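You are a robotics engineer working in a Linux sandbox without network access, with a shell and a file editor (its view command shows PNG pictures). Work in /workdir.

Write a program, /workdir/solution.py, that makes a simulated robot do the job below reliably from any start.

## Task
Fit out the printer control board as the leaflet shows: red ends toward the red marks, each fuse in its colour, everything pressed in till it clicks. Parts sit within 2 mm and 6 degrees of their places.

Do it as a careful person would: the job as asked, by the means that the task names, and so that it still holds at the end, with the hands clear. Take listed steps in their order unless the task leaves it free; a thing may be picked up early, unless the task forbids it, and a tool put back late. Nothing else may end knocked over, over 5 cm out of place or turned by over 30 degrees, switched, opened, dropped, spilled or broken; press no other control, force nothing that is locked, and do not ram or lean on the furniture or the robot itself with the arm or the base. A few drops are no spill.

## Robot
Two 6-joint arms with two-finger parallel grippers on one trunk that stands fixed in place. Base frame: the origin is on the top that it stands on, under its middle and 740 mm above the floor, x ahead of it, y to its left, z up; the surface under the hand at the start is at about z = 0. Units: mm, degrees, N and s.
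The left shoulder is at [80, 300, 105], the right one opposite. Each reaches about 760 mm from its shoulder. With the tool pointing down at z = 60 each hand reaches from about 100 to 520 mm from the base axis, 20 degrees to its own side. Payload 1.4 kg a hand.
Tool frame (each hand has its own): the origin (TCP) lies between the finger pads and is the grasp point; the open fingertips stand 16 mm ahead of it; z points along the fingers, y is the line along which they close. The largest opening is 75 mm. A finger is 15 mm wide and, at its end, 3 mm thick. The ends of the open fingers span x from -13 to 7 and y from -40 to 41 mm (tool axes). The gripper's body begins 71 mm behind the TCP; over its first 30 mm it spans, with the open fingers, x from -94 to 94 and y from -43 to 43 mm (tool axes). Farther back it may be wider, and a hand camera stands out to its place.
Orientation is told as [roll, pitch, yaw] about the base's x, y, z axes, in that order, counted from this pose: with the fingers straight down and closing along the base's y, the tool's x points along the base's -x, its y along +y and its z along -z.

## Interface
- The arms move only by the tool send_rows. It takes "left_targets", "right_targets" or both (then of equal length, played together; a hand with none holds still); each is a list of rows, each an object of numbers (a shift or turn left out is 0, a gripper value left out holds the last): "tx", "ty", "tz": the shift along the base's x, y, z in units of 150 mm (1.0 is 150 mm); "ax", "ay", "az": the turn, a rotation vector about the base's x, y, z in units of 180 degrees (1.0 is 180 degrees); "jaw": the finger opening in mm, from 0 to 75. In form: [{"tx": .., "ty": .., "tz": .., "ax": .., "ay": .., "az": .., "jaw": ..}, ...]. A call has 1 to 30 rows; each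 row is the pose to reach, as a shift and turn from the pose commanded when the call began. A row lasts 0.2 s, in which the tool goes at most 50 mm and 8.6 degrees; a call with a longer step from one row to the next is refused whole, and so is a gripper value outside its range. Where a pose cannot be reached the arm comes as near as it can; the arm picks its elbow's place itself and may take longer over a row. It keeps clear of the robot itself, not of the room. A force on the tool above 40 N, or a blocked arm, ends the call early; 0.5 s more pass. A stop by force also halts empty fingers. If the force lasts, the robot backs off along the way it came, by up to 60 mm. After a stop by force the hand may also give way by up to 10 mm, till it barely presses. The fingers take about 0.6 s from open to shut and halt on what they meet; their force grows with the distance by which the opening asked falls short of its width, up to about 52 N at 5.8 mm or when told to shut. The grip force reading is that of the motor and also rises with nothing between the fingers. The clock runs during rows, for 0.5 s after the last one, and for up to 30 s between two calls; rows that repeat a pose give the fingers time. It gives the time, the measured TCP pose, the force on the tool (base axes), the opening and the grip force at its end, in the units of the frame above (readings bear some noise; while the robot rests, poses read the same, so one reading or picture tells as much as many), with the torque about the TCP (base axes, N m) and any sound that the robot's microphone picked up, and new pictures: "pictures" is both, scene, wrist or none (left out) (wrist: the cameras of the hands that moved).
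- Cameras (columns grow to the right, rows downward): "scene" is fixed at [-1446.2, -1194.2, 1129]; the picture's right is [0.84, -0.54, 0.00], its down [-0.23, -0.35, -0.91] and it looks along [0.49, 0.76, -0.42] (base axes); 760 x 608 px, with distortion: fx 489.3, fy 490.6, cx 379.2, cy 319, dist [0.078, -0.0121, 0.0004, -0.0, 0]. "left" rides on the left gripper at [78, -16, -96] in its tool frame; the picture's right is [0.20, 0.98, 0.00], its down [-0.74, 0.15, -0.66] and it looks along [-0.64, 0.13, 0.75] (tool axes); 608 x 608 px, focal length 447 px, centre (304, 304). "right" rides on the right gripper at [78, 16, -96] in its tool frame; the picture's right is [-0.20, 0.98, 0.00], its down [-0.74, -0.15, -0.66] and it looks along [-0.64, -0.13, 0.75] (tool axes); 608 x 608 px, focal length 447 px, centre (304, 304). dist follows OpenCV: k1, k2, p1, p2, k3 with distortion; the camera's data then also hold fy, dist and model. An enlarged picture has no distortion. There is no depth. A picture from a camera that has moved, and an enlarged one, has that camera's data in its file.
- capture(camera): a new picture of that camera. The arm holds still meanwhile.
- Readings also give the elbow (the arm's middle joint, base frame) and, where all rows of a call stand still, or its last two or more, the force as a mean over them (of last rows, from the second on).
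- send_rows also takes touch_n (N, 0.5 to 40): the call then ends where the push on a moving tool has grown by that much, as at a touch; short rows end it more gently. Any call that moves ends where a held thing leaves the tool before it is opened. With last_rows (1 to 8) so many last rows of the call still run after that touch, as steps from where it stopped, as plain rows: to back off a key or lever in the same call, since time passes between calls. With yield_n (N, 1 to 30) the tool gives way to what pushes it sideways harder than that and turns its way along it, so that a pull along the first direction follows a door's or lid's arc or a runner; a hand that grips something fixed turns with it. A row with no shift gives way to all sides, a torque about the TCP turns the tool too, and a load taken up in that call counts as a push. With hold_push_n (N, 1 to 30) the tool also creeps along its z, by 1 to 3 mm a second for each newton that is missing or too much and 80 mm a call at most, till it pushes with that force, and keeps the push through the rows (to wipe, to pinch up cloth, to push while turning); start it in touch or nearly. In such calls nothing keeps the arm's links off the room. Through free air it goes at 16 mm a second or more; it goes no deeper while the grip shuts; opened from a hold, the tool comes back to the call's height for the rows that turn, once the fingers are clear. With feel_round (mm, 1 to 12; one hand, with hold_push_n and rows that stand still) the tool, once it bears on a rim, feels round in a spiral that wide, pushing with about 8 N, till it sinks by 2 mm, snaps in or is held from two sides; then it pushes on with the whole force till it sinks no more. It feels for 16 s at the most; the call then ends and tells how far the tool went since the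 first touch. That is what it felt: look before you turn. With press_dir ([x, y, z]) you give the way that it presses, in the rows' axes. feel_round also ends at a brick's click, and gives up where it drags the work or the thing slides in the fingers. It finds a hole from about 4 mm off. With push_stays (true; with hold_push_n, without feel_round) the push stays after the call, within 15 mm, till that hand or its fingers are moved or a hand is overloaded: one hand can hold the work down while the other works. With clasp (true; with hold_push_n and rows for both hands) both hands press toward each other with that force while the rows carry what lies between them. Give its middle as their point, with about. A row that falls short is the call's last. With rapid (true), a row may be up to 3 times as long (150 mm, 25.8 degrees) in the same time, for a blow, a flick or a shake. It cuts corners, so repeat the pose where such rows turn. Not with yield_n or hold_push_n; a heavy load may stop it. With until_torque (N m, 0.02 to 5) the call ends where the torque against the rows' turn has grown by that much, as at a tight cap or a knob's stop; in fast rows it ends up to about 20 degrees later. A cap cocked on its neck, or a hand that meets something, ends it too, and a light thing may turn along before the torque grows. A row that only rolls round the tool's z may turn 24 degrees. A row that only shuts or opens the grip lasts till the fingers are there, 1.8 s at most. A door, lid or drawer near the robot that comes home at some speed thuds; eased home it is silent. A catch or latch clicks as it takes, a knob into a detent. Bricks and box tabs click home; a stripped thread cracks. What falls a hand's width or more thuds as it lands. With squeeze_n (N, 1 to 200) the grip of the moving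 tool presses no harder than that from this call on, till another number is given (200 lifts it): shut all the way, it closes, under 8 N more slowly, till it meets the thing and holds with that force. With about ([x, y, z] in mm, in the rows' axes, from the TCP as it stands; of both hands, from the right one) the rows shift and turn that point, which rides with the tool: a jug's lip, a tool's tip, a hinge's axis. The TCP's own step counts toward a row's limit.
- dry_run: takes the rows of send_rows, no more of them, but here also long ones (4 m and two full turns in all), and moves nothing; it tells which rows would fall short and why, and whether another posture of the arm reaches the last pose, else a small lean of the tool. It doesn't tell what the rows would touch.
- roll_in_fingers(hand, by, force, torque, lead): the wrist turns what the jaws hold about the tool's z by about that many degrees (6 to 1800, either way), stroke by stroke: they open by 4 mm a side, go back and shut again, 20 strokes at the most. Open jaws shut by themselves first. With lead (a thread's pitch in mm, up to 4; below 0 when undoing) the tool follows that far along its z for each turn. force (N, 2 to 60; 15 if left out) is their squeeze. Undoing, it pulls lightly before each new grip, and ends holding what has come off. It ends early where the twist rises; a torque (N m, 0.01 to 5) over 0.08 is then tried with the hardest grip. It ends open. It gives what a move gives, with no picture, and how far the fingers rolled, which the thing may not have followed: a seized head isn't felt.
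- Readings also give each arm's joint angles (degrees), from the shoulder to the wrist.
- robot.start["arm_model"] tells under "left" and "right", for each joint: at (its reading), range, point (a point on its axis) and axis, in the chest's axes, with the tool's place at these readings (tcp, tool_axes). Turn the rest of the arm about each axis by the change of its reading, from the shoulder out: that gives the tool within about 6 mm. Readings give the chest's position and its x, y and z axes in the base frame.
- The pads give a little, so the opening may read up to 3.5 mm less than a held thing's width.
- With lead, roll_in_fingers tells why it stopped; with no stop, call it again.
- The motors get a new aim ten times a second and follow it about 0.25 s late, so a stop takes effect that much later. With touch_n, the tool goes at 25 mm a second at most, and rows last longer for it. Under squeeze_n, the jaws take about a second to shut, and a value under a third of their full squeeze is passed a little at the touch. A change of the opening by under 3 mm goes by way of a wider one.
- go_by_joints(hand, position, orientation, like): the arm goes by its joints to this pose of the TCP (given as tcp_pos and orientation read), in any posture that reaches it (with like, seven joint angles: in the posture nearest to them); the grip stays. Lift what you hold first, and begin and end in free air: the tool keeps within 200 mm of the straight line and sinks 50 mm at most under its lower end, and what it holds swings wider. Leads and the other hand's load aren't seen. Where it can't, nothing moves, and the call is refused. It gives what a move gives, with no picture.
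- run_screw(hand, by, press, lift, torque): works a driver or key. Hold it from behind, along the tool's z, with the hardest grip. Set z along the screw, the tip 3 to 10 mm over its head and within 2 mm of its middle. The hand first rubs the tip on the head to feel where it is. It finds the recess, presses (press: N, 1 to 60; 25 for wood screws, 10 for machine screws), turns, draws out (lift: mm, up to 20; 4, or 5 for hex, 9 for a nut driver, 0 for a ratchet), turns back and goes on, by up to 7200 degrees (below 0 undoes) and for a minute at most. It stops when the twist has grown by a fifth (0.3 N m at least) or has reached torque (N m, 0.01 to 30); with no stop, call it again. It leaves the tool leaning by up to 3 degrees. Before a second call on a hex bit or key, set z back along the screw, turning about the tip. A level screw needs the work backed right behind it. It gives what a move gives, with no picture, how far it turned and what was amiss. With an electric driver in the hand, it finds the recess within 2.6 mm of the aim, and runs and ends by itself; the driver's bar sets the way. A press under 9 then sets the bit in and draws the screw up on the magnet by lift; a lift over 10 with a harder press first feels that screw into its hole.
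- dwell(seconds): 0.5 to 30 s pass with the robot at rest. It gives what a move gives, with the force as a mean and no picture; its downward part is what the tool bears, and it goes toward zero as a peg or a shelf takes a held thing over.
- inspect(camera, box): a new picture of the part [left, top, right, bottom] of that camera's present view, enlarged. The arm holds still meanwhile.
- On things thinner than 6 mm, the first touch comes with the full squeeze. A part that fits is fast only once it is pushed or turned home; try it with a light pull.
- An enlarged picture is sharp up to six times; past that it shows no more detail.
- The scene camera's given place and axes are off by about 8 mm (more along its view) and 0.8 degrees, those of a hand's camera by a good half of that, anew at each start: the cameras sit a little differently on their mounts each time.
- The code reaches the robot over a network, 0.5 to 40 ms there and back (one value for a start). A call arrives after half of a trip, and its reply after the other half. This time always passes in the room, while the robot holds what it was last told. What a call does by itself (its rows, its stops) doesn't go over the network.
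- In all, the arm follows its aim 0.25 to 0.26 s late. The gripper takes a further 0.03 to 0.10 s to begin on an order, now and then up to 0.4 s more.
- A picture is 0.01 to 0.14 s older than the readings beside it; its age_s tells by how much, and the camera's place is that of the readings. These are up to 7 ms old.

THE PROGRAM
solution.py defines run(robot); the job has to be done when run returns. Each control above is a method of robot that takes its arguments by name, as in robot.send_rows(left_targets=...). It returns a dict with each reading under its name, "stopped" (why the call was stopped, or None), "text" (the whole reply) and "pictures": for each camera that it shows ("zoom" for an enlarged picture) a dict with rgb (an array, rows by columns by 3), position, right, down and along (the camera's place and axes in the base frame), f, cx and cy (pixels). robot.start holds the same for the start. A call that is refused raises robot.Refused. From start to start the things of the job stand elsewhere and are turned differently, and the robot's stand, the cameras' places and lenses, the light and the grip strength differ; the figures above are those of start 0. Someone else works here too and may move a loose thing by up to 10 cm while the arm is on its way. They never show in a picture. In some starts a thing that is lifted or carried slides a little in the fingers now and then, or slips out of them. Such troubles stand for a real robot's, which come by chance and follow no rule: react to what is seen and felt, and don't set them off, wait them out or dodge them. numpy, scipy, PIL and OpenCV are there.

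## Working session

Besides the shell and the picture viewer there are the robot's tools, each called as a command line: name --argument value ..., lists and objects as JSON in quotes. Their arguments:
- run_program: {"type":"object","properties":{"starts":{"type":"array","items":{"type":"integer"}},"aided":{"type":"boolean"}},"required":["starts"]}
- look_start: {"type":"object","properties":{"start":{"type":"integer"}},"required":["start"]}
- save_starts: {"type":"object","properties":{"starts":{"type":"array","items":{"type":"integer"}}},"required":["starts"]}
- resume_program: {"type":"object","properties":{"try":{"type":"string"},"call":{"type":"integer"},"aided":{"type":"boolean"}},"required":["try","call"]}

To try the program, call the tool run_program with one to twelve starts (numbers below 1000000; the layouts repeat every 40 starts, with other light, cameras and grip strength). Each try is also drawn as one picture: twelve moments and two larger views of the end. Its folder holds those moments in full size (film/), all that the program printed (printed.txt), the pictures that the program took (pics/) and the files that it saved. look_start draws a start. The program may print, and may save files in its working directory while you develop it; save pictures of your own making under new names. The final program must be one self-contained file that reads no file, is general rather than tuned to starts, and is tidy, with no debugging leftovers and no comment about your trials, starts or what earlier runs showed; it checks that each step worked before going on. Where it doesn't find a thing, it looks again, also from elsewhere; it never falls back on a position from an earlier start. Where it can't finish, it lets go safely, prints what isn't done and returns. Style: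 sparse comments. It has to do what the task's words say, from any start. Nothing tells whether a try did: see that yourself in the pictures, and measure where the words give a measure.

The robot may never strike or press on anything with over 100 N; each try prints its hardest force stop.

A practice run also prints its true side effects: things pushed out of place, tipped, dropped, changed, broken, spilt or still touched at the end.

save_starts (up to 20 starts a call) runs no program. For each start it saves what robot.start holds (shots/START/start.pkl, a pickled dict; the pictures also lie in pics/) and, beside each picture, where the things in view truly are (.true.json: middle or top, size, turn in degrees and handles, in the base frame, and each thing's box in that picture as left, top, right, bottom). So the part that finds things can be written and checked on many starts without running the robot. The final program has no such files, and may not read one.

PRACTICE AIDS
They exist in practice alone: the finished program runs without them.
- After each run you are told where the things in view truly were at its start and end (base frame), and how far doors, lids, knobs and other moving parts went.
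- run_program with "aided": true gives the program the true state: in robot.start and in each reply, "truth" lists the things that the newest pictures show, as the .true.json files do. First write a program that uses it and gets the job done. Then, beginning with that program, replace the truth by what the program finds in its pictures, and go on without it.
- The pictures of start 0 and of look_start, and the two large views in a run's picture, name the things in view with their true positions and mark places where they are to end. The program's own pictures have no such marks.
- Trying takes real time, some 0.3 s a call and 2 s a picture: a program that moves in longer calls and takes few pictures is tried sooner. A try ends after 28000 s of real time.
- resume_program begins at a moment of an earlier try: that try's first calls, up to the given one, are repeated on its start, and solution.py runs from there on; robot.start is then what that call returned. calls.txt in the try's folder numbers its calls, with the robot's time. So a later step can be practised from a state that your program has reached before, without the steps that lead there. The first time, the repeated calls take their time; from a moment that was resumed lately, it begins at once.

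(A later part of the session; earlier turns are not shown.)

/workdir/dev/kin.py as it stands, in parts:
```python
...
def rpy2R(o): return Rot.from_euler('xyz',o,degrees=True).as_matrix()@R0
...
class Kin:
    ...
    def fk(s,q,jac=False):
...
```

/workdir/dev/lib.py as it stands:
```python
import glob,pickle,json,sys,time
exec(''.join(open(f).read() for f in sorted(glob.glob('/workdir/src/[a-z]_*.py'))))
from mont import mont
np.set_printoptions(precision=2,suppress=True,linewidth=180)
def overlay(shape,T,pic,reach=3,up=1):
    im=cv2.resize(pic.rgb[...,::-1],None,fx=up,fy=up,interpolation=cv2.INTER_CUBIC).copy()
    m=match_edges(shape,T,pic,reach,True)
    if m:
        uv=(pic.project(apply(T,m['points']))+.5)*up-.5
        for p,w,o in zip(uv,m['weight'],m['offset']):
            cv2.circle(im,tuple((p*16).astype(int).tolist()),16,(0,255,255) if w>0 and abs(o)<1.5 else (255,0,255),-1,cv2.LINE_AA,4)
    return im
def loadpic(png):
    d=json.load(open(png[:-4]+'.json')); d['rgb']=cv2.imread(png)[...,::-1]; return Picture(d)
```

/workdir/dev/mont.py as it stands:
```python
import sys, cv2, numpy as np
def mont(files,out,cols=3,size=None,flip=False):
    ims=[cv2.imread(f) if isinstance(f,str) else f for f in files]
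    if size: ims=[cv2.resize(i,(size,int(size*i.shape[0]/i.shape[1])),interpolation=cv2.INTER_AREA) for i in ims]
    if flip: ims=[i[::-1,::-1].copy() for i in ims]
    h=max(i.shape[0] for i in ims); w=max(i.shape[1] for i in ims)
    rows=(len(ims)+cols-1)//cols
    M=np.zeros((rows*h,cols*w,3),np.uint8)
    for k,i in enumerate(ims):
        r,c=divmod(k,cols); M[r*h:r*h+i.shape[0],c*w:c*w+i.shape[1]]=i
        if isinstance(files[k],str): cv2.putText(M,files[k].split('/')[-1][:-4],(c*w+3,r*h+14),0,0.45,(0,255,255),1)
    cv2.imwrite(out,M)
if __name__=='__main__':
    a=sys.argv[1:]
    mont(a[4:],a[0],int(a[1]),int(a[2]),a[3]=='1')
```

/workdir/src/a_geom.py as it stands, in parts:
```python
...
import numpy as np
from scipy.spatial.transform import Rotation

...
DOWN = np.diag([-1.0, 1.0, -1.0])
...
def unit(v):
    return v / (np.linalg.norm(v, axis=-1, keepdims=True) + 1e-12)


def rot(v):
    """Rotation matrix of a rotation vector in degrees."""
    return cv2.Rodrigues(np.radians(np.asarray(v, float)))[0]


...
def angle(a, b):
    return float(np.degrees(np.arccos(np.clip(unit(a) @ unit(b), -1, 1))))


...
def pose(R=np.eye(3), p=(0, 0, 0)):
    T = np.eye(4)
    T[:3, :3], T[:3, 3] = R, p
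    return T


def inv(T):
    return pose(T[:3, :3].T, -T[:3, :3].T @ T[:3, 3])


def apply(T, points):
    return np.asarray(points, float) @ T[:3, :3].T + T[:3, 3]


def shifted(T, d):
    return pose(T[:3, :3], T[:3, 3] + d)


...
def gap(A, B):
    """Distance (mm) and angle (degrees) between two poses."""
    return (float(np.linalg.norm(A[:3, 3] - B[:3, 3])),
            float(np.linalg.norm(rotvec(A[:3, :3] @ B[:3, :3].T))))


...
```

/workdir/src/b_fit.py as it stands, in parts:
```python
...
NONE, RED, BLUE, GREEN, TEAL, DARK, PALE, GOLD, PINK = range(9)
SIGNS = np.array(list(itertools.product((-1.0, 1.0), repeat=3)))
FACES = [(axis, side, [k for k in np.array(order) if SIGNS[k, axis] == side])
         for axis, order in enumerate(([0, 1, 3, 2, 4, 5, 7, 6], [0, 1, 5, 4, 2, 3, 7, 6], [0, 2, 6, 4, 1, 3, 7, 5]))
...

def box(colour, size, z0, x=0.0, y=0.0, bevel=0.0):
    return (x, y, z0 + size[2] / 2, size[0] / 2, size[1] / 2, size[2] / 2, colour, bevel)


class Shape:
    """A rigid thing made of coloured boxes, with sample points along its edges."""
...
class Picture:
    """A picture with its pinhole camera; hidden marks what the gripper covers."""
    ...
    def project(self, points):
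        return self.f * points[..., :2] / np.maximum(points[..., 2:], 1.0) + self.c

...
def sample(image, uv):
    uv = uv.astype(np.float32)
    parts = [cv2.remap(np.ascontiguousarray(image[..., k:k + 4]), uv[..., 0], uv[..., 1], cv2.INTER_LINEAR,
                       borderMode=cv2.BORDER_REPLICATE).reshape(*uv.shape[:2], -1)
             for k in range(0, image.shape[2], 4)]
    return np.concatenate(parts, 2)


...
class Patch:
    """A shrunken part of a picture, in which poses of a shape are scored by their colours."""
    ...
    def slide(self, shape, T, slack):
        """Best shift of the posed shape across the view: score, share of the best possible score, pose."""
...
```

View /tmp/m.png

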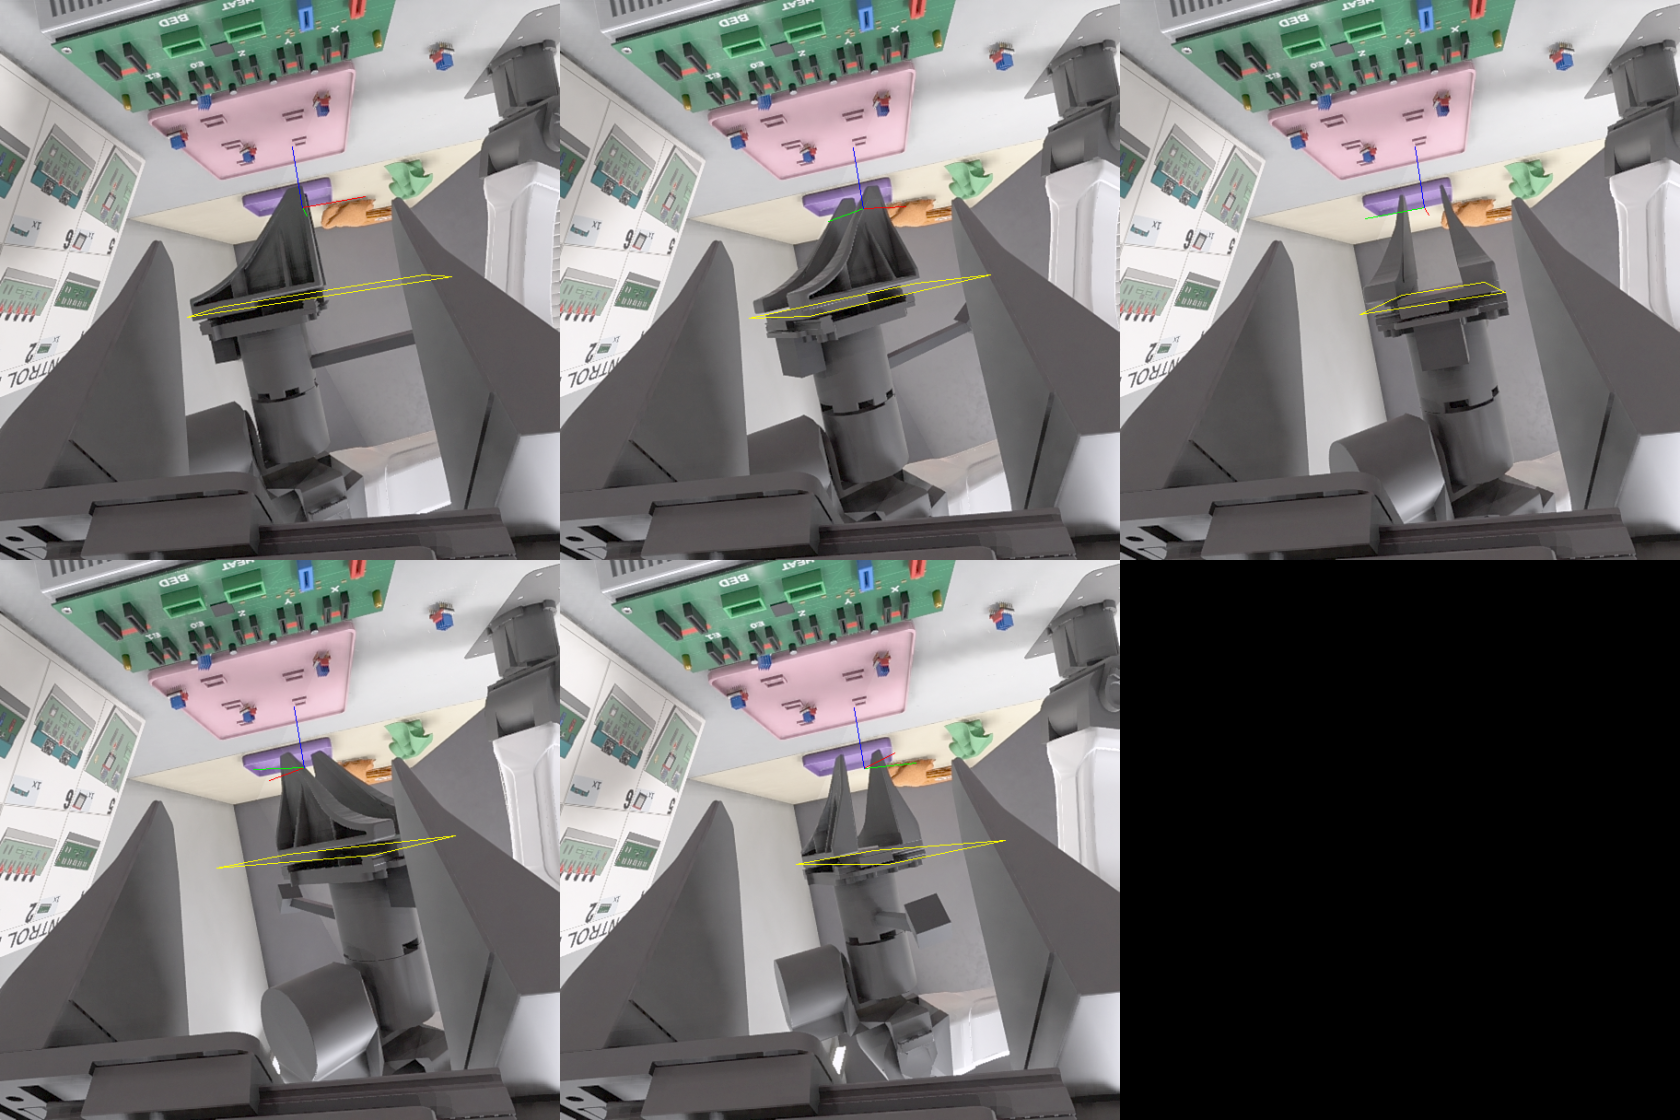

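```bash
cd /workdir/dev; cat > /tmp/v.py <<'E'
import sys; sys.path.insert(0,'/workdir/dev')
from lib import *
from kin import *
for s in (0,3,7):
  d=pickle.load(open('/workdir/shots/%d/start.pkl'%s,'rb'))
  for h in ('left','right'):
    k=Kin(d['arm_model'][h],d['chest position'])
    p,R,J,P=k.fk([0,0,90,0,90,0],True)
    if s==0: print(d['arm_model'][h]); print(np.c_[P,J[3:].T]); print(R)
    print(s,h,p,d['chest position'])
L=pickle.load(open('/workdir/runs/011_start3/log.pkl','rb'))
d=pickle.load(open('/workdir/shots/3/start.pkl','rb'))
print(type(L),len(L),L[0] if not isinstance(L,dict) else L.keys())
E
python /tmp/v.py
```

```text
{'at': [0.27, 24.99, 0.0, 71.73, 83.21, 89.7, 0.51], 'range': [[-148.0, 173.0], [-88.0, 118.0], [0.0, 0.0], [2.0, 175.0], [-88.0, 88.0], [2.0, 178.0], [-118.0, 118.0]], 'point': [[60.0, 300.0, -40.9], [80.0, 299.9, 0.0], [80.0, 299.9, 0.0], [191.5, 299.4, 239.3], [441.9, 298.2, 270.3], [481.4, 298.0, 196.3], [442.0, 298.0, 161.0]], 'axis': [[0.0, 0.0, -1.0], [0.0047, 1.0, 0.0], [0.0, 0.0, 0.0], [0.0047, 1.0, 0.0], [0.0047, 1.0, 0.0], [1.0, -0.0047, 0.0013], [-0.0013, 0.0052, 1.0]], 'slides': [False, False, False, False, False, False, False], 'tcp': [398.2, 297.2, 29.9], 'tool_axes': [[-1.0, -0.0042, -0.0012], [-0.0042, 1.0, -0.0052], [0.0013, -0.0052, -1.0]]}
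[[ 60.   300.    64.2    0.     0.    -1.  ]
 [ 80.   299.99 105.1   -0.     1.     0.  ]
 [ 79.97 300.02 369.1   -0.     1.    -0.  ]
 [325.02 300.   429.19  -0.     1.    -0.  ]
 [399.07 299.98 468.6   -0.    -0.     1.  ]
 [434.32 299.98 429.16  -1.    -0.    -0.  ]]
[[ 0. -0.  1.]
 [ 0.  1.  0.]
 [-1. -0.  0.]]
0 left [565.37 300.06 385.2 ] [0.0, -0.0, 105.1]
{'at': [0.24, 24.83, 0.0, 72.82, 82.07, 89.71, 0.49], 'range': [[-148.0, 173.0], [-88.0, 118.0], [0.0, 0.0], [2.0, 175.0], [-88.0, 88.0], [2.0, 178.0], [-118.0, 118.0]], 'point': [[60.0, -300.0, -40.9], [80.0, -299.9, 0.0], [80.0, -299.9, 0.0], [190.8, -299.4, 239.6], [441.7, -298.4, 266.5], [481.5, -298.2, 192.7], [442.2, -298.2, 157.2]], 'axis': [[0.0, 0.0, 1.0], [-0.0042, 1.0, 0.0], [0.0, 0.0, 0.0], [-0.0042, 1.0, 0.0], [-0.0042, 1.0, 0.0], [-1.0, -0.0042, -0.0049], [0.0048, 0.0051, -1.0]], 'slides': [False, False, False, False, False, False, False], 'tcp': [398.8, -297.4, 26.0], 'tool_axes': [[-1.0, 0.0043, -0.0048], [0.0043, 1.0, 0.0051], [0.0048, 0.0051, -1.0]]}
[[  60.   -300.     64.2     0.      0.      1.  ]
 [  80.   -299.98  105.1    -0.      1.      0.  ]
 [  79.94 -299.95  369.08   -0.      1.     -0.  ]
 [ 325.03 -300.    429.14   -0.      1.     -0.  ]
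 [ 399.03 -299.97  468.58    0.      0.     -1.  ]
 [ 434.33 -299.98  429.11    1.      0.     -0.  ]]
[[-0. -0.  1.]
 [-0.  1.  0.]
 [-1. -0. -0.]]
0 right [ 565.32 -300.04  385.07] [0.0, -0.0, 105.1]
3 left [565.21 299.99 385.26] [0.0, -0.0, 105.2]
3 right [ 565.28 -299.97  385.29] [0.0, -0.0, 105.2]
7 left [565.28 299.91 385.  ] [-0.0, -0.1, 105.0]
7 right [ 565.34 -300.13  385.06] [-0.0, -0.1, 105.0]
<class 'list'> 14 ('left', [-15, 0, 75, 85, 62, 110], {'stopped': None, 'clock': 3.1, 'left_tcp_pos': [402.6, 273.3, 305.9], 'left_orientation': [-11.8, 31.8, 116.5], 'left_ft_force': [2.9, 1.7, 2.6], 'left_moment': [0.05, 0.01, -0.01], 'left_grip_width': 0.0, 'left_grip_force': 38.6, 'left_joint angles': [-14.9, -0.1, 0.0, 75.0, 84.9, 62.4, 110.0], 'left_elbow': [80.2, 305.4, 369.0], 'right_tcp_pos': [307.9, -297.9, 175.3], 'right_orientation': [0.4, -16.1, -0.2], 'right_ft_force': [2.1, -0.4, 0.8], 'right_moment': [-0.02, 0.08, 0.0], 'right_grip_width': 0.0, 'right_grip_force': 38.6, 'right_joint angles': [0.2, -9.5, 0.0, 101.1, 72.2, 89.7, 0.4], 'right_elbow': [34.2, -300.3, 366.2], 'chest position': [0.0, -0.0, 105.2], 'chest axes': [[1.0, 0.0, 0.0], [0.0, 1.0, 0.0], [0.0, 0.0, 1.0]], 'head pan, tilt': [-8.6, 51.7]}, {'position': array([406. , 259.3, 429.7]), 'right': array([-0.73, -0.68, -0.06]), 'down': array([-0.68,  0.72,  0.13]), 'along': array([-0.04,  0.14, -0.99]), 'f': 447.3, 'cx': 304.0, 'cy': 304.0, 'age_s': 0.045})
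```

```bash
cd /workdir; python - <<'E'
s=open('src/b_fit.py').read()
a=s.index('FACES = ['); b=s.index('def box(')
s=s[:a]+'\n\n'+s[b:]
open('src/b_fit.py','w').write(s)
E
cat > src/c_parts.py <<'E'


# ---------------------------------------------------------------- the board and its parts
# A part's origin lies under the middle of its pins, its red end toward +y. The board's lies on the table.

PCB = 36.0
SIDES = (-1, 1)


def pins(x, z0=0.0, height=6.0):
    return [box(GOLD, (0.6, 0.6, height), z0, s * x, (k - 3.5) * 2.54) for s in SIDES for k in range(8)]


def driver_boxes():
    return ([box(PALE, (15.3, 17.0, 1.6), 8.4, y=-1.65), box(RED, (15.5, 3.5, 1.8), 8.3, y=8.6, bevel=0.1),
             box(RED, (9.0, 3.6, 5.4), 10.0, y=8.6, bevel=0.4), box(BLUE, (10.3, 14.0, 3.2), 10.0, y=-1.0, bevel=0.1)]
            + [box(BLUE, (0.95, 14.0, 8.8), 13.2, k * 2.34, -1.0, 0.15) for k in range(-2, 3)]
            + [box(DARK, (2.4, 20.2, 2.4), 6.0, s * 6.35) for s in SIDES] + pins(6.35))


def fuse_boxes(colour):
    return ([box(colour, (5.0, 19.1, 2.0), 17.0, bevel=0.4), box(colour, (3.9, 18.9, 10.5), 6.5, bevel=0.5)]
            + [box(PALE, (0.8, 5.15, 6.5), 0.0, y=s * 4.65) for s in SIDES])


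def terminal_boxes():
    return ([box(GREEN, (20.3, 13.0, 15.0), 8.0, bevel=0.6), box(GREEN, (19.7, 7.6, 8.0), 0.0, bevel=0.3)]
            + [box(DARK, (3.2, 13.1, 4.0), 12.0, (k - 1.5) * 5.08) for k in range(4)]
            + [box(PALE, (3.1, 3.1, 0.1), 23.0, (k - 1.5) * 5.08) for k in range(4)])


def module_boxes():
    return ([box(DARK, (22.4, 23.4, 1.6), 8.4, y=-1.7), box(RED, (22.6, 3.5, 1.8), 8.3, y=11.75),
             box(PALE, (13.2, 18.0, 4.6), 10.0, y=-2.0, bevel=0.5)]
            + [box(DARK, (2.5, 20.3, 2.4), 6.0, s * 9.0) for s in SIDES] + pins(9.0))


def bridge_boxes():
    return ([box(TEAL, (206, 44, 4), 30, bevel=0.2)]
            + [box(TEAL, (14, 44, 30), 0, s * 96, bevel=0.2) for s in SIDES]
            + [box(DARK, (40, 40, 10), 34, s * 40, bevel=1.5) for s in SIDES])


def board_boxes():
    boxes = [box(GREEN, (210, 104, 1.6), PCB - 1.6), box(DARK, (14, 14, 1.6), PCB, 11, -7),
             box(RED, (8.1, 22.1, 8.5), PCB, -78, -27, 0.2), box(BLUE, (8.1, 22.1, 8.5), PCB, -46, -27, 0.2)]
    for x, y, half, mark, ahead in [(k * 33, 22, 6.35, 18, 16.5) for k in range(-2, 3)] + [(74, -26, 9, 22, 18.6)]:
        boxes += [box(DARK, (5.2, 23.2, 8.5), PCB, x + s * half, y, 0.1) for s in SIDES]
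        boxes += [box(RED, (mark, 5.6, 0.1), PCB, x, y + ahead)]
    boxes += [box(GREEN, (24.5, 12.5, 8.5), PCB, x, -30, 0.2) for x in (-8, 31)]
    boxes += [box(GOLD, (6, 6, 13), PCB, s * 96, 22, 2.9) for s in SIDES]
    return boxes + [box(NONE, (6, 6, 7), PCB, (k - 1.5) * 33, 45) for k in range(4)]
E
cat > src/d_kin.py <<'E'


# ---------------------------------------------------------------- arm and gripper

LOW = np.array([-148.0, -88, 2, -88, 2, -118])
HIGH = np.array([173.0, 118, 175, 88, 178, 118])
AHEAD = np.array([[0.0, 0, 1], [0, 1, 0], [-1, 0, 0]])
UPPER, FORE, WRIST, HAND = 264.0, np.array([245.05, 0, 60.05]), 74.0, np.array([166.3, 0, -44.0])
# Cross-sections of a finger in tool axes: z, least and greatest x, inner and outer face.
FINGER = np.array([[16, -5, 4.4, 0, 1.2], [14.5, -7.6, 6.1, 0, 2.5], [-10.4, -29.4, 5.2, 0.55, 7.6],
                   [-25, -38.9, 5.6, 1.8, 13.3], [-45, -43.5, 4.9, 3, 22.3]])


def spin(axis, degrees):
    a = np.radians(degrees)
    R = np.zeros(np.shape(a) + (3, 3))
    i, j = (axis + 1) % 3, (axis + 2) % 3
    R[..., axis, axis] = 1
    R[..., i, i] = R[..., j, j] = np.cos(a)
    R[..., j, i], R[..., i, j] = np.sin(a), -np.sin(a)
    return R


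def links(side, q):
    """Tool poses and the places of shoulder, elbow and both wrist joints, for rows of joint angles."""
    q = np.moveaxis(np.asarray(q, float), -1, 0)
    base = spin(2, -side * q[0])
    shoulder = np.array([60.0, 300.0 * side, 105.1]) + base @ (20 * X)
    elbow = shoulder + base @ spin(1, q[1]) @ (UPPER * Z)
    wrist = elbow + base @ spin(1, q[1] + q[2] - 90) @ FORE
    R = base @ spin(1, q[1] + q[2] + q[3] - 90)
    knuckle = wrist + R @ (WRIST * X)
    R = R @ spin(2, side * (q[4] - 90)) @ spin(0, -side * q[5])
    T = np.zeros(R.shape[:-2] + (4, 4))
    T[..., :3, :3], T[..., :3, 3], T[..., 3, 3] = R @ AHEAD, knuckle + R @ HAND, 1
    return T, np.stack([shoulder, elbow, wrist, knuckle], -2)


def joints(side, T):
    """Joint angles for tool poses, and how many degrees they stay inside their ranges."""
    R = T[..., :3, :3] @ AHEAD.T
    w = T[..., :3, 3] - R @ HAND - [60.0, 300.0 * side, 105.1]
    turn = np.degrees(np.arctan2(w[..., 1], w[..., 0]))
    M = spin(2, -turn) @ R
    pitch = np.arctan2(-M[..., 2, 0], M[..., 0, 0])
    r = np.hypot(w[..., 0], w[..., 1]) - 20 - WRIST * np.cos(pitch)
    z = w[..., 2] + WRIST * np.sin(pitch)
    fore = np.linalg.norm(FORE)
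    stretch = (r * r + z * z - UPPER ** 2 - fore ** 2) / (2 * UPPER * fore)
    bend = np.arccos(np.clip(stretch, -1, 1))
    q2 = np.degrees(np.arctan2(r, z) - np.arctan2(fore * np.sin(bend), UPPER + fore * np.cos(bend)))
    q3 = np.degrees(bend + np.arctan2(FORE[2], FORE[0]))
    q = np.stack([-side * turn, q2, q3, np.degrees(pitch) + 90 - q2 - q3,
                  90 + side * np.degrees(np.arcsin(np.clip(M[..., 1, 0], -1, 1))),
                  -side * np.degrees(np.arctan2(-M[..., 1, 2], M[..., 1, 1]))], -1)
    return q, np.minimum(np.minimum(q - LOW, HIGH - q).min(-1), np.degrees(bend) - 15)


def finger_outlines(pic, mount, opening, sections=FINGER):
    """Convex outlines in the picture that together cover both fingers."""
    outlines = []
    for s in SIDES:
        corners = [[[x, s * (opening / 2 + y), z] for x in (x0, x1) for y in (inner, outer)]
                   for z, x0, x1, inner, outer in sections]
        uv = pic.project(apply(inv(mount), corners)).astype(np.float32)
        outlines += [cv2.convexHull(uv[k:k + 2].reshape(-1, 2))[:, 0] for k in range(len(uv) - 1)]
    return outlines


def find_mount(pics, mount, opening):
    """The camera's true pose in the tool frame, from the outline of the dark, open fingers."""
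    light = np.max([p.smooth.max(2) for p in pics], 0)
    level = cv2.threshold(light.astype(np.uint8), 0, 1, cv2.THRESH_OTSU)[0]
    dark = cv2.morphologyEx((light < 0.85 * level).astype(np.uint8), cv2.MORPH_OPEN, np.ones((3, 3)))
    edge = np.vstack([c[:, 0] for c in cv2.findContours(dark, cv2.RETR_LIST, cv2.CHAIN_APPROX_NONE)[0]])
    edge = edge[(edge[:, 1] > 150) & (edge[:, 1] < 380) & (edge[:, 0] > 8) & (edge[:, 0] < 600)][::2]
    slope = np.dstack([cv2.Sobel(light, cv2.CV_32F, 1, 0), cv2.Sobel(light, cv2.CV_32F, 0, 1)])
    across, ts = unit(slope[edge[:, 1], edge[:, 0]]), np.arange(-3, 3.1, 0.25)
    w = np.linalg.norm(sample(slope, edge[:, None] + ts[:, None] * across[:, None]), axis=2) ** 4 + 1e-9
    edge = edge + across * (w @ ts / w.sum(1))[:, None]

    def misfit(shift, points=edge):
        outside = []
        for outline in finger_outlines(pics[0], shifted(mount, shift), opening):
            normal = unit(np.roll(outline, -1, 0) - outline)[:, ::-1] * [1, -1]
            outside.append((points @ normal.T - (outline * normal).sum(1)).max(1))
        return np.min(outside, 0)

    shift = min(np.array(list(itertools.product(range(-15, 16, 5), range(-8, 9, 4), range(-18, 19, 6))), float),
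                key=lambda t: np.minimum(np.abs(misfit(t, edge[::5])), 8).sum())
    for scale in (5, 2, 0.7):
        shift = least_squares(misfit, shift, loss="cauchy", f_scale=scale, diff_step=1e-3, x_scale=1.0,
                              jac=lambda t: np.array([misfit(t + 0.02 * e) - misfit(t) for e in np.eye(3)]).T / 0.02).x
    return shifted(mount, shift), int((np.abs(misfit(shift)) < 1.5).sum())
E
sed -i 's/^from scipy.spatial.transform import Rotation/from scipy.optimize import least_squares\nfrom scipy.spatial.transform import Rotation/' src/a_geom.py
sed -i 's/, diff_step=1e-3, x_scale=1.0,/,/' src/d_kin.py
cat > dev/mk.sh <<'E'
#!/bin/bash
# usage: mk.sh [extra files]  -> solution.py
cd /workdir; cat src/[a-z]_*.py "$@" > solution.py; python -c "import ast;ast.parse(open('solution.py').read())"
E
chmod +x dev/mk.sh
cat > dev/r_err.py <<'E'

import pickle
def run(robot):
    rng=np.random.default_rng(1); L=[]
    def st(r): return {k:v for k,v in r.items() if k not in('pictures','truth','text')}
    def go(h,q):
        T=links(1 if h=='left' else -1,q)[0]
        try: return robot.go_by_joints(hand=h,position=T[:3,3].tolist(),orientation=Rotation.from_matrix(T[:3,:3]@DOWN).as_euler('xyz',degrees=True).tolist(),like=[*map(float,q[:2]),0.,*map(float,q[2:])])
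        except robot.Refused as e: print('refused',h,q)
    up=[dict(tz=.1*i,tx=-.2*i,ay=-.03*i) for i in (1,2,3)]
    robot.send_rows(left_targets=up,right_targets=up)
    park=[-40,-30,105,80,90,0]
    go('right',park); B=None
    for h,side in (('left',1),('right',-1)):
        for q in ([-15,0,75,85,62,110],[35,-5,80,85,62,110],[15,15,60,85,62,110],[-45,15,60,85,55,90],[-75,-30,105,85,62,110],[-25,-20,100,85,118,-110],[-5,10,65,85,118,-110]):
            r=go(h,q)
            if not r: continue
            c=robot.capture(camera=h); L.append(('survey',h,st(r),c['pictures'][h],c['truth']))
        go(h,park)
    tr=[t for l in L for t in (l[4] if isinstance(l[4],list) else l[4].get('things',[]))]
    print(tr[0]); 
    B=[t for t in tr if 'board' in str(t.get('name',t.get('thing','')))][0]; print(B)
    c=np.r_[B['centre'][:2],40]
    for h,side in (('left',1),('right',-1)):
        p=robot.start['pictures'][h]; mount=inv(pose(Rotation.from_euler('xyz',robot.start[h+'_orientation'],degrees=True).as_matrix()@DOWN,robot.start[h+'_tcp_pos']))@Picture(p).T
        n=0; go(h,[10,-10,90,80,90,0])
        while n<18:
            R=rot(np.r_[rng.normal(size=2)*22,0])@rot([0,0,rng.uniform(-180,180)])@DOWN
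            d=rng.uniform(190,290); ray=unit(np.array([rng.uniform(-.2,.2),-.3,1]))
            T=pose(R,c-R@apply(mount,ray*d)); q,m=joints(side,T)
            if m<4 or T[2,3]<105 or (T@mount)[2,3]<150 or angle(R[:,2],-Z)>42 or T[0,3]>400: continue
            n+=1; r=go(h,q)
            if not r: continue
            if n%2: r=robot.send_rows(**{h+'_targets':[dict(tx=rng.normal()*.04,ty=rng.normal()*.04,tz=rng.normal()*.04)]})
            L.append(('view',h,st(r),robot.capture(camera=h)['pictures'][h],B))
        go(h,[10,-10,90,80,90,0]); go(h,park)
    pickle.dump(L,open('err.pkl','wb'))
E
dev/mk.sh dev/r_err.py; cd dev; cat > /tmp/v.py <<'E'
import sys; sys.path.insert(0,'/workdir/dev')
from lib import *
from kin import rpy2R
L=pickle.load(open('/workdir/runs/011_start3/log.pkl','rb'))
for l in L[::3]:
    h=l[0]; side=1 if h=='left' else -1; q=np.delete(l[2][h+'_joint angles'],2); T=pose(rpy2R(l[2][h+'_orientation']),l[2][h+'_tcp_pos'])
    print(gap(links(side,q)[0],T),joints(side,T)[0]-q)
print(open('/workdir/shots/3/pics/000_scene.true.json').read()[:900])
E
python /tmp/v.py
```

```text
(0.5235170135060555, 0.12537954417270716) [ 0.02  0.01  0.08  0.03 -0.05 -0.02]
(0.290666377758327, 0.08114599460157947) [-0.02 -0.05  0.18 -0.18 -0.07  0.  ]
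(0.49853201299473077, 0.11885123642702024) [ 0.05  0.04  0.01  0.04  0.   -0.02]
(0.43370323506092595, 0.04437955953033028) [ 0.02  0.04  0.03 -0.07 -0.02 -0.02]
(0.6834874781131439, 0.19268729515456606) [-0.08  0.05  0.04  0.08  0.04 -0.  ]
{"time_s": 0.0, "things": [{"name": "control board", "centre": [244.0, -56.0, 25.0], "size": [215.0, 115.0, 51.0], "yaw": -35.0, "tilt": 0, "foot_top_z": [0.0, 51.0], "box": [334, 329, 430, 441]}, {"name": "stepper driver", "centre": [424.0, 357.0, 17.0], "size": [15.0, 21.0, 22.0], "yaw": 97.0, "tilt": 0, "foot_top_z": [6.0, 28.0], "box": [193, 331, 203, 343]}, {"name": "stepper driver", "centre": [345.0, 354.0, 17.0], "size": [15.0, 21.0, 22.0], "yaw": -91.0, "tilt": 0, "foot_top_z": [6.0, 28.0], "box": [186, 361, 198, 374]}, {"name": "stepper driver", "centre": [312.0, 216.0, 17.0], "size": [15.0, 21.0, 22.0], "yaw": 1.0, "tilt": 0, "foot_top_z": [6.0, 28.0], "box": [251, 366, 262, 376]}, {"name": "stepper driver", "centre": [289.0, 273.0, 17.0], "size": [15.0, 21.0, 22.0], "yaw": 25.0, "tilt": 0, "foot_top_z": [6.0, 28.0], "box": [220, 378, 233, 391]}, {"name": "stepper driver", "cen
```

run_program --starts '[0,3,9,12]' --aided true

```text
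start 0: the program ran to its end; ended at 90 s after 127 calls; force stops 0; side effects: none; picture: runs/014_start0/film.png
truly, at the start (base frame, mm): control board middle [347.0, 66.0, 25.0], turned -2.0 degrees; stepper driver middle [407.0, 178.0, 11.0], turned -31.0 degrees; stepper driver middle [461.0, 245.0, 17.0], turned 98.0 degrees; stepper driver middle [401.0, 357.0, 17.0], turned 124.0 degrees; terminal block middle [272.0, -81.0, 12.0], turned 158.0 degrees; fan bridge middle [418.0, -288.0, 25.0], turned -127.0 degrees; driver tray middle [368.0, 338.0, 7.0], turned -91.0 degrees; fuse tray middle [346.0, -257.0, 7.0], turned -85.0 degrees; control board leaflet middle [616.0, 105.0, 133.0], turned -95.0 degrees; label feeder middle [319.0, -660.0, 38.0], turned -90.0 degrees; shipping label middle [286.0, -660.0, 75.0], turned -90.0 degrees; cable clip packet middle [148.0, -625.0, 13.0], turned -86.0 degrees
truly, at the end (base frame, mm): control board middle [347.0, 66.0, 25.0], turned -2.0 degrees; red fuse middle [394.0, -65.0, 2.0], turned -139.0 degrees; blue fuse middle [171.0, -15.0, 2.0], turned -26.0 degrees; terminal block middle [272.0, -81.0, 12.0], turned 158.0 degrees; terminal block middle [272.0, -240.0, 18.0], turned -31.0 degrees; wireless module middle [343.0, -128.0, 13.0], turned -96.0 degrees; fan bridge middle [418.0, -288.0, 25.0], turned -127.0 degrees; driver tray middle [368.0, 338.0, 7.0], turned -91.0 degrees; fuse tray middle [346.0, -257.0, 7.0], turned -85.0 degrees; cable clip packet middle [148.0, -625.0, 13.0], turned -86.0 degrees; shipping label middle [286.0, -660.0, 75.0], turned -90.0 degrees; printed pulley middle [48.0, -630.0, 13.0], turned -90.0 degrees; label feeder middle [319.0,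 -660.0, 38.0], turned -90.0 degrees; printed house middle [148.0, -720.0, 20.0], turned -96.0 degrees; printed cube middle [48.0, -720.0, 18.0], turned -82.0 degrees; green wiping cloth middle [106.0, 782.0, 23.0], its own corners [[67.0, 887.0, 2.0], [71.0, 799.0, 1.0], [171.0, 703.0, 1.0], [78.0, 828.0, 24.0]], 18% lying open
refused left [-25, -20, 100, 85, 118, -110]
{'name': 'control board', 'centre': [347.0, 66.0, 25.0], 'size': [215.0, 115.0, 51.0], 'yaw': -2.0, 'tilt': 0, 'foot_top_z': [0.0, 51.0]}
{'name': 'control board', 'centre': [347.0, 66.0, 25.0], 'size': [215.0, 115.0, 51.0], 'yaw': -2.0, 'tilt': 0, 'foot_top_z': [0.0, 51.0]}

start 3: the program ran to its end; ended at 90 s after 127 calls; force stops 0; side effects: none; picture: runs/014_start3/film.png
truly, at the start (base frame, mm): control board middle [244.0, -56.0, 25.0], turned -35.0 degrees; stepper driver middle [424.0, 357.0, 17.0], turned 97.0 degrees; stepper driver middle [345.0, 354.0, 17.0], turned -91.0 degrees; stepper driver middle [312.0, 216.0, 17.0], turned 1.0 degrees; stepper driver middle [289.0, 273.0, 17.0], turned 25.0 degrees; stepper driver middle [430.0, -17.0, 11.0], turned -45.0 degrees; red fuse middle [394.0, -247.0, 8.0], turned -2.0 degrees; blue fuse middle [486.0, -24.0, 2.0], turned -137.0 degrees; terminal block middle [399.0, -112.0, 12.0], turned 109.0 degrees; terminal block middle [402.0, -168.0, 12.0], turned -139.0 degrees; wireless module middle [165.0, -302.0, 7.0], turned 9.0 degrees; fan bridge middle [389.0, -478.0, 25.0], turned -114.0 degrees; driver tray middle [364.0, 225.0, 7.0], turned -91.0 degrees; fuse tray middle [365.0, -376.0, 7.0], turned -95.0 degrees; control board leaflet middle [616.0, -22.0, 133.0], turned -91.0 degrees; cloth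 tray middle [388.0, 675.0, 13.0], turned -90.0 degrees
truly, at the end (base frame, mm): control board middle [244.0, -56.0, 25.0], turned -35.0 degrees; stepper driver middle [424.0, 357.0, 17.0], turned 97.0 degrees; stepper driver middle [345.0, 354.0, 17.0], turned -91.0 degrees; stepper driver middle [312.0, 216.0, 17.0], turned 1.0 degrees; stepper driver middle [289.0, 273.0, 17.0], turned 25.0 degrees; stepper driver middle [430.0, -17.0, 11.0], turned -45.0 degrees; red fuse middle [394.0, -247.0, 8.0], turned -2.0 degrees; blue fuse middle [486.0, -24.0, 2.0], turned -137.0 degrees; terminal block middle [399.0, -112.0, 12.0], turned 109.0 degrees; terminal block middle [402.0, -168.0, 12.0], turned -139.0 degrees; wireless module middle [165.0, -302.0, 7.0], turned 9.0 degrees; fan bridge middle [389.0, -478.0, 25.0], turned -114.0 degrees; fuse tray middle [365.0, -376.0, 7.0], turned -95.0 degrees; driver tray middle [364.0, 225.0, 7.0], turned -91.0 degrees; cable clip packet middle [148.0, -725.0, 13.0], turned -86.0 degrees; shipping label middle [286.0, -760.0, 75.0], turned -90.0 degrees
refused left [-25, -20, 100, 85, 118, -110]
{'name': 'control board', 'centre': [244.0, -56.0, 25.0], 'size': [215.0, 115.0, 51.0], 'yaw': -35.0, 'tilt': 0, 'foot_top_z': [0.0, 51.0]}
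{'name': 'control board', 'centre': [244.0, -56.0, 25.0], 'size': [215.0, 115.0, 51.0], 'yaw': -35.0, 'tilt': 0, 'foot_top_z': [0.0, 51.0]}

start 9: the program ran to its end; ended at 91 s after 127 calls; force stops 0; side effects: none; picture: runs/014_start9/film.png
truly, at the start (base frame, mm): control board middle [303.0, -39.0, 25.0], turned 70.0 degrees; stepper driver middle [445.0, 75.0, 11.0], turned -176.0 degrees; stepper driver middle [245.0, 295.0, 8.0], turned -179.0 degrees; stepper driver middle [372.0, 170.0, 17.0], turned 29.0 degrees; stepper driver middle [459.0, 208.0, 18.0], turned 87.0 degrees; stepper driver middle [471.0, 8.0, 11.0], turned 87.0 degrees; red fuse middle [471.0, -105.0, 2.0], turned -50.0 degrees; blue fuse middle [420.0, 5.0, 2.0], turned -86.0 degrees; terminal block middle [228.0, -187.0, 12.0], turned -151.0 degrees; terminal block middle [163.0, -243.0, 12.0], turned 60.0 degrees; wireless module middle [89.0, -453.0, 7.0], turned 121.0 degrees; fan bridge middle [434.0, -430.0, 25.0], turned 121.0 degrees; driver tray middle [362.0, 270.0, 7.0], turned -90.0 degrees; fuse tray middle [366.0, -350.0, 7.0], turned -88.0 degrees; control board leaflet middle [621.0, -22.0, 133.0], turned -90.0 degrees; cloth tray middle [388.0, 675.0, 13.0], turned -90.0 degrees
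truly, at the end (base frame, mm): control board middle [249.0, -7.0, 25.0], turned 55.0 degrees; stepper driver middle [445.0, 75.0, 11.0], turned -176.0 degrees; stepper driver middle [245.0, 295.0, 8.0], turned -179.0 degrees; stepper driver middle [372.0, 170.0, 17.0], turned 29.0 degrees; stepper driver middle [459.0, 208.0, 18.0], turned 87.0 degrees; stepper driver middle [471.0, 8.0, 11.0], turned 87.0 degrees; red fuse middle [471.0, -105.0, 2.0], turned -50.0 degrees; blue fuse middle [420.0, 5.0, 2.0], turned -86.0 degrees; terminal block middle [228.0, -187.0, 12.0], turned -151.0 degrees; terminal block middle [163.0, -243.0, 12.0], turned 60.0 degrees; fan bridge middle [434.0, -430.0, 25.0], turned 121.0 degrees; fuse tray middle [366.0, -350.0, 7.0], turned -88.0 degrees; driver tray middle [362.0, 270.0, 7.0], turned -90.0 degrees; cable clip packet middle [148.0, -725.0, 13.0], turned -86.0 degrees; shipping label middle [286.0, -760.0, 75.0], turned -90.0 degrees; cloth tray middle [388.0, 675.0, 13.0], turned -90.0 degrees
refused left [-25, -20, 100, 85, 118, -110]
{'name': 'control board', 'centre': [303.0, -39.0, 25.0], 'size': [215.0, 115.0, 51.0], 'yaw': 70.0, 'tilt': 0, 'foot_top_z': [0.0, 51.0]}
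{'name': 'control board', 'centre': [303.0, -39.0, 25.0], 'size': [215.0, 115.0, 51.0], 'yaw': 70.0, 'tilt': 0, 'foot_top_z': [0.0, 51.0]}

start 12: the program ran to its end; ended at 91 s after 127 calls; force stops 0; side effects: none; picture: runs/014_start12/film.png
truly, at the start (base frame, mm): control board middle [241.0, -19.0, 25.0], turned -24.0 degrees; stepper driver middle [292.0, 386.0, 17.0], turned 139.0 degrees; stepper driver middle [364.0, 197.0, 17.0], turned -117.0 degrees; stepper driver middle [299.0, 117.0, 11.0], turned 163.0 degrees; stepper driver middle [502.0, 344.0, 11.0], turned 49.0 degrees; stepper driver middle [326.0, 347.0, 17.0], turned -64.0 degrees; red fuse middle [348.0, -236.0, 8.0], turned -21.0 degrees; blue fuse middle [426.0, -280.0, 2.0], turned 59.0 degrees; terminal block middle [225.0, -311.0, 18.0], turned 41.0 degrees; terminal block middle [106.0, -478.0, 12.0], turned 95.0 degrees; wireless module middle [339.0, -280.0, 13.0], turned 42.0 degrees; fan bridge middle [380.0, -383.0, 25.0], turned -25.0 degrees; fuse tray middle [298.0, -285.0, 7.0], turned -90.0 degrees; driver tray middle [278.0, 306.0, 7.0], turned -94.0 degrees; control board leaflet middle [527.0, -27.0, 133.0], turned -91.0 degrees; label feeder middle [269.0, -710.0, 38.0], turned -90.0 degrees
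truly, at the end (base frame, mm): control board middle [241.0, -19.0, 25.0], turned -24.0 degrees; stepper driver middle [292.0, 386.0, 17.0], turned 139.0 degrees; stepper driver middle [364.0, 197.0, 17.0], turned -117.0 degrees; stepper driver middle [299.0, 117.0, 11.0], turned 163.0 degrees; stepper driver middle [502.0, 344.0, 11.0], turned 49.0 degrees; stepper driver middle [326.0, 347.0, 17.0], turned -64.0 degrees; red fuse middle [348.0, -236.0, 8.0], turned -21.0 degrees; blue fuse middle [426.0, -280.0, 2.0], turned 59.0 degrees; terminal block middle [225.0, -311.0, 18.0], turned 41.0 degrees; wireless module middle [339.0, -280.0, 13.0], turned 42.0 degrees; fan bridge middle [380.0, -383.0, 25.0], turned -25.0 degrees; driver tray middle [278.0, 306.0, 7.0], turned -94.0 degrees; fuse tray middle [298.0, -285.0, 7.0], turned -90.0 degrees; shipping label middle [236.0, -710.0, 75.0], turned -90.0 degrees; cable clip packet middle [98.0, -675.0, 13.0], turned -86.0 degrees; label feeder middle [269.0, -710.0, 38.0], turned -90.0 degrees
refused left [-25, -20, 100, 85, 118, -110]
{'name': 'control board', 'centre': [241.0, -19.0, 25.0], 'size': [215.0, 115.0, 51.0], 'yaw': -24.0, 'tilt': 0, 'foot_top_z': [0.0, 51.0]}
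{'name': 'control board', 'centre': [241.0, -19.0, 25.0], 'size': [215.0, 115.0, 51.0], 'yaw': -24.0, 'tilt': 0, 'foot_top_z': [0.0, 51.0]}
```

```bash
cd /workdir/dev; cat > an_err.py <<'E'
from lib import *
from kin import rpy2R
def tool(st,h): return pose(rpy2R(st[h+'_orientation']),st[h+'_tcp_pos'])
sh=Shape(board_boxes(),2.0); out={}
for s in (0,3,9,12):
    L=pickle.load(open(f'../runs/014_start{s}/err.pkl','rb'))
    for h in ('left','right'):
        S=[l for l in L if l[0]=='survey' and l[1]==h]; pics=[Picture(l[3]) for l in S]
        m0=inv(tool(S[0][2],h))@pics[0].T; t=time.time()
        mount,n=find_mount(pics,m0,S[0][2][h+'_grip_width']); print(s,h,mount[:3,3]-m0[:3,3],n,time.time()-t)
        rows=[]
        for l in L:
            if l[0]!='view' or l[1]!=h: continue
            p=Picture(l[3]); 
            for o in finger_outlines(p,mount,75): cv2.fillConvexPoly(p.hidden,o.round().astype(np.int32),1)
            p.hidden[430:]=1; p.hidden=cv2.dilate(p.hidden,np.ones((7,7)))
            B=pose(rot([0,0,l[4]['yaw']]),[*l[4]['centre'][:2],0]); cam=tool(l[2],h)@mount
            Bs=[B]+([pose(rot([0,0,55]),[249,-7,0])] if s==9 else [])
            pa=Patch(p,[304,304],304+200,250)
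            sc,q,T,k=max((pa.slide(sh,inv(cam)@B@pose(rot([0,0,a])),50)+(k,) for a in (-6,-3,0,3,6) for k,B in enumerate(Bs)),key=lambda x:x[0])
            T,f,info=fit(sh,T,[(p,np.eye(4))],(6,4,3,2,1.5,1),(0.7,0.5))
            sd=np.sqrt(np.diag(np.linalg.inv(info+1e-9*np.eye(6))))
            rows.append(dict(q=np.delete(l[2][h+'_joint angles'],2),read=tool(l[2],h),T=T,f=f,k=k,B=Bs[k],mount=mount,sd=sd,F=l[2][h+'_ft_force']))
        print(np.array([r['f'] for r in rows]),[r['k'] for r in rows])
        out[s,h]=rows
pickle.dump(out,open('/tmp/err.pkl','wb'))
E
time python an_err.py
```

```text
0 left [ 0.26 -1.09 -5.94] 298 0.24803495407104492
[0.93 0.81 0.97 0.88 0.88 0.95 0.94 0.95 0.95 0.96 0.9  0.86 0.95 0.93 0.94 0.88 0.91 0.94] [0, 0, 0, 0, 0, 0, 0, 0, 0, 0, 0, 0, 0, 0, 0, 0, 0, 0]
0 right [-3.02  1.43  1.78] 294 0.3763577938079834
[0.92 0.85 0.95 0.93 0.94 0.75 0.89 0.94 0.86 0.84 0.93 0.89 0.94 0.76 0.94 0.84 0.88 0.94] [0, 0, 0, 0, 0, 0, 0, 0, 0, 0, 0, 0, 0, 0, 0, 0, 0, 0]
3 left [-5.97  1.49  3.5 ] 296 0.32376646995544434
[0.31 0.87 0.86 0.88 0.85 0.89 0.95 0.89 0.92 0.86 0.85 0.88 0.8  0.97 0.87 0.82 0.9  0.89] [0, 0, 0, 0, 0, 0, 0, 0, 0, 0, 0, 0, 0, 0, 0, 0, 0, 0]
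3 right [ 1.03 -0.99  3.1 ] 273 0.32224321365356445
[0.82 0.86 0.83 0.87 0.92 0.93 0.86 0.9  0.87 0.86 0.85 0.81 0.92 0.92 0.86 0.84 0.79 0.89] [0, 0, 0, 0, 0, 0, 0, 0, 0, 0, 0, 0, 0, 0, 0, 0, 0, 0]
9 left [ 5.7   0.82 -3.79] 268 0.40012478828430176
[0.92 0.92 0.95 0.94 0.9  0.92 0.94 0.88 0.94 0.94 0.87 0.9  0.9  0.9  0.93 0.95 0.93 0.96] [0, 1, 1, 1, 1, 1, 1, 1, 1, 1, 1, 1, 1, 1, 1, 1, 1, 1]
9 right [-5.69 -4.99  6.8 ] 273 0.36078596115112305
[0.87 0.9  0.93 0.92 0.92 0.96 0.9  0.96 0.87 0.98 0.93 0.97 0.83 0.84 0.9  0.94 0.92 0.92] [1, 1, 1, 1, 1, 1, 1, 1, 1, 1, 1, 1, 1, 1, 1, 1, 1, 1]
12 left [-6.09 -2.97  0.98] 308 0.3148386478424072
[0.82 0.87 0.87 0.93 0.83 0.91 0.89 0.91 0.92 0.82 0.86 0.89 0.96 0.94 0.89 0.86 0.91 0.95] [0, 0, 0, 0, 0, 0, 0, 0, 0, 0, 0, 0, 0, 0, 0, 0, 0, 0]
12 right [ 4.05  1.4  -6.23] 238 0.3798513412475586
[0.87 0.91 0.89 0.92 0.86 0.91 0.87 0.92 0.87 0.94 0.97 0.91 0.92 0.87 0.88 0.78 0.9  0.82] [0, 0, 0, 0, 0, 0, 0, 0, 0, 0, 0, 0, 0, 0, 0, 0, 0, 0]
real	1m13.362s
user	1m12.120s
sys	0m0.738s
```

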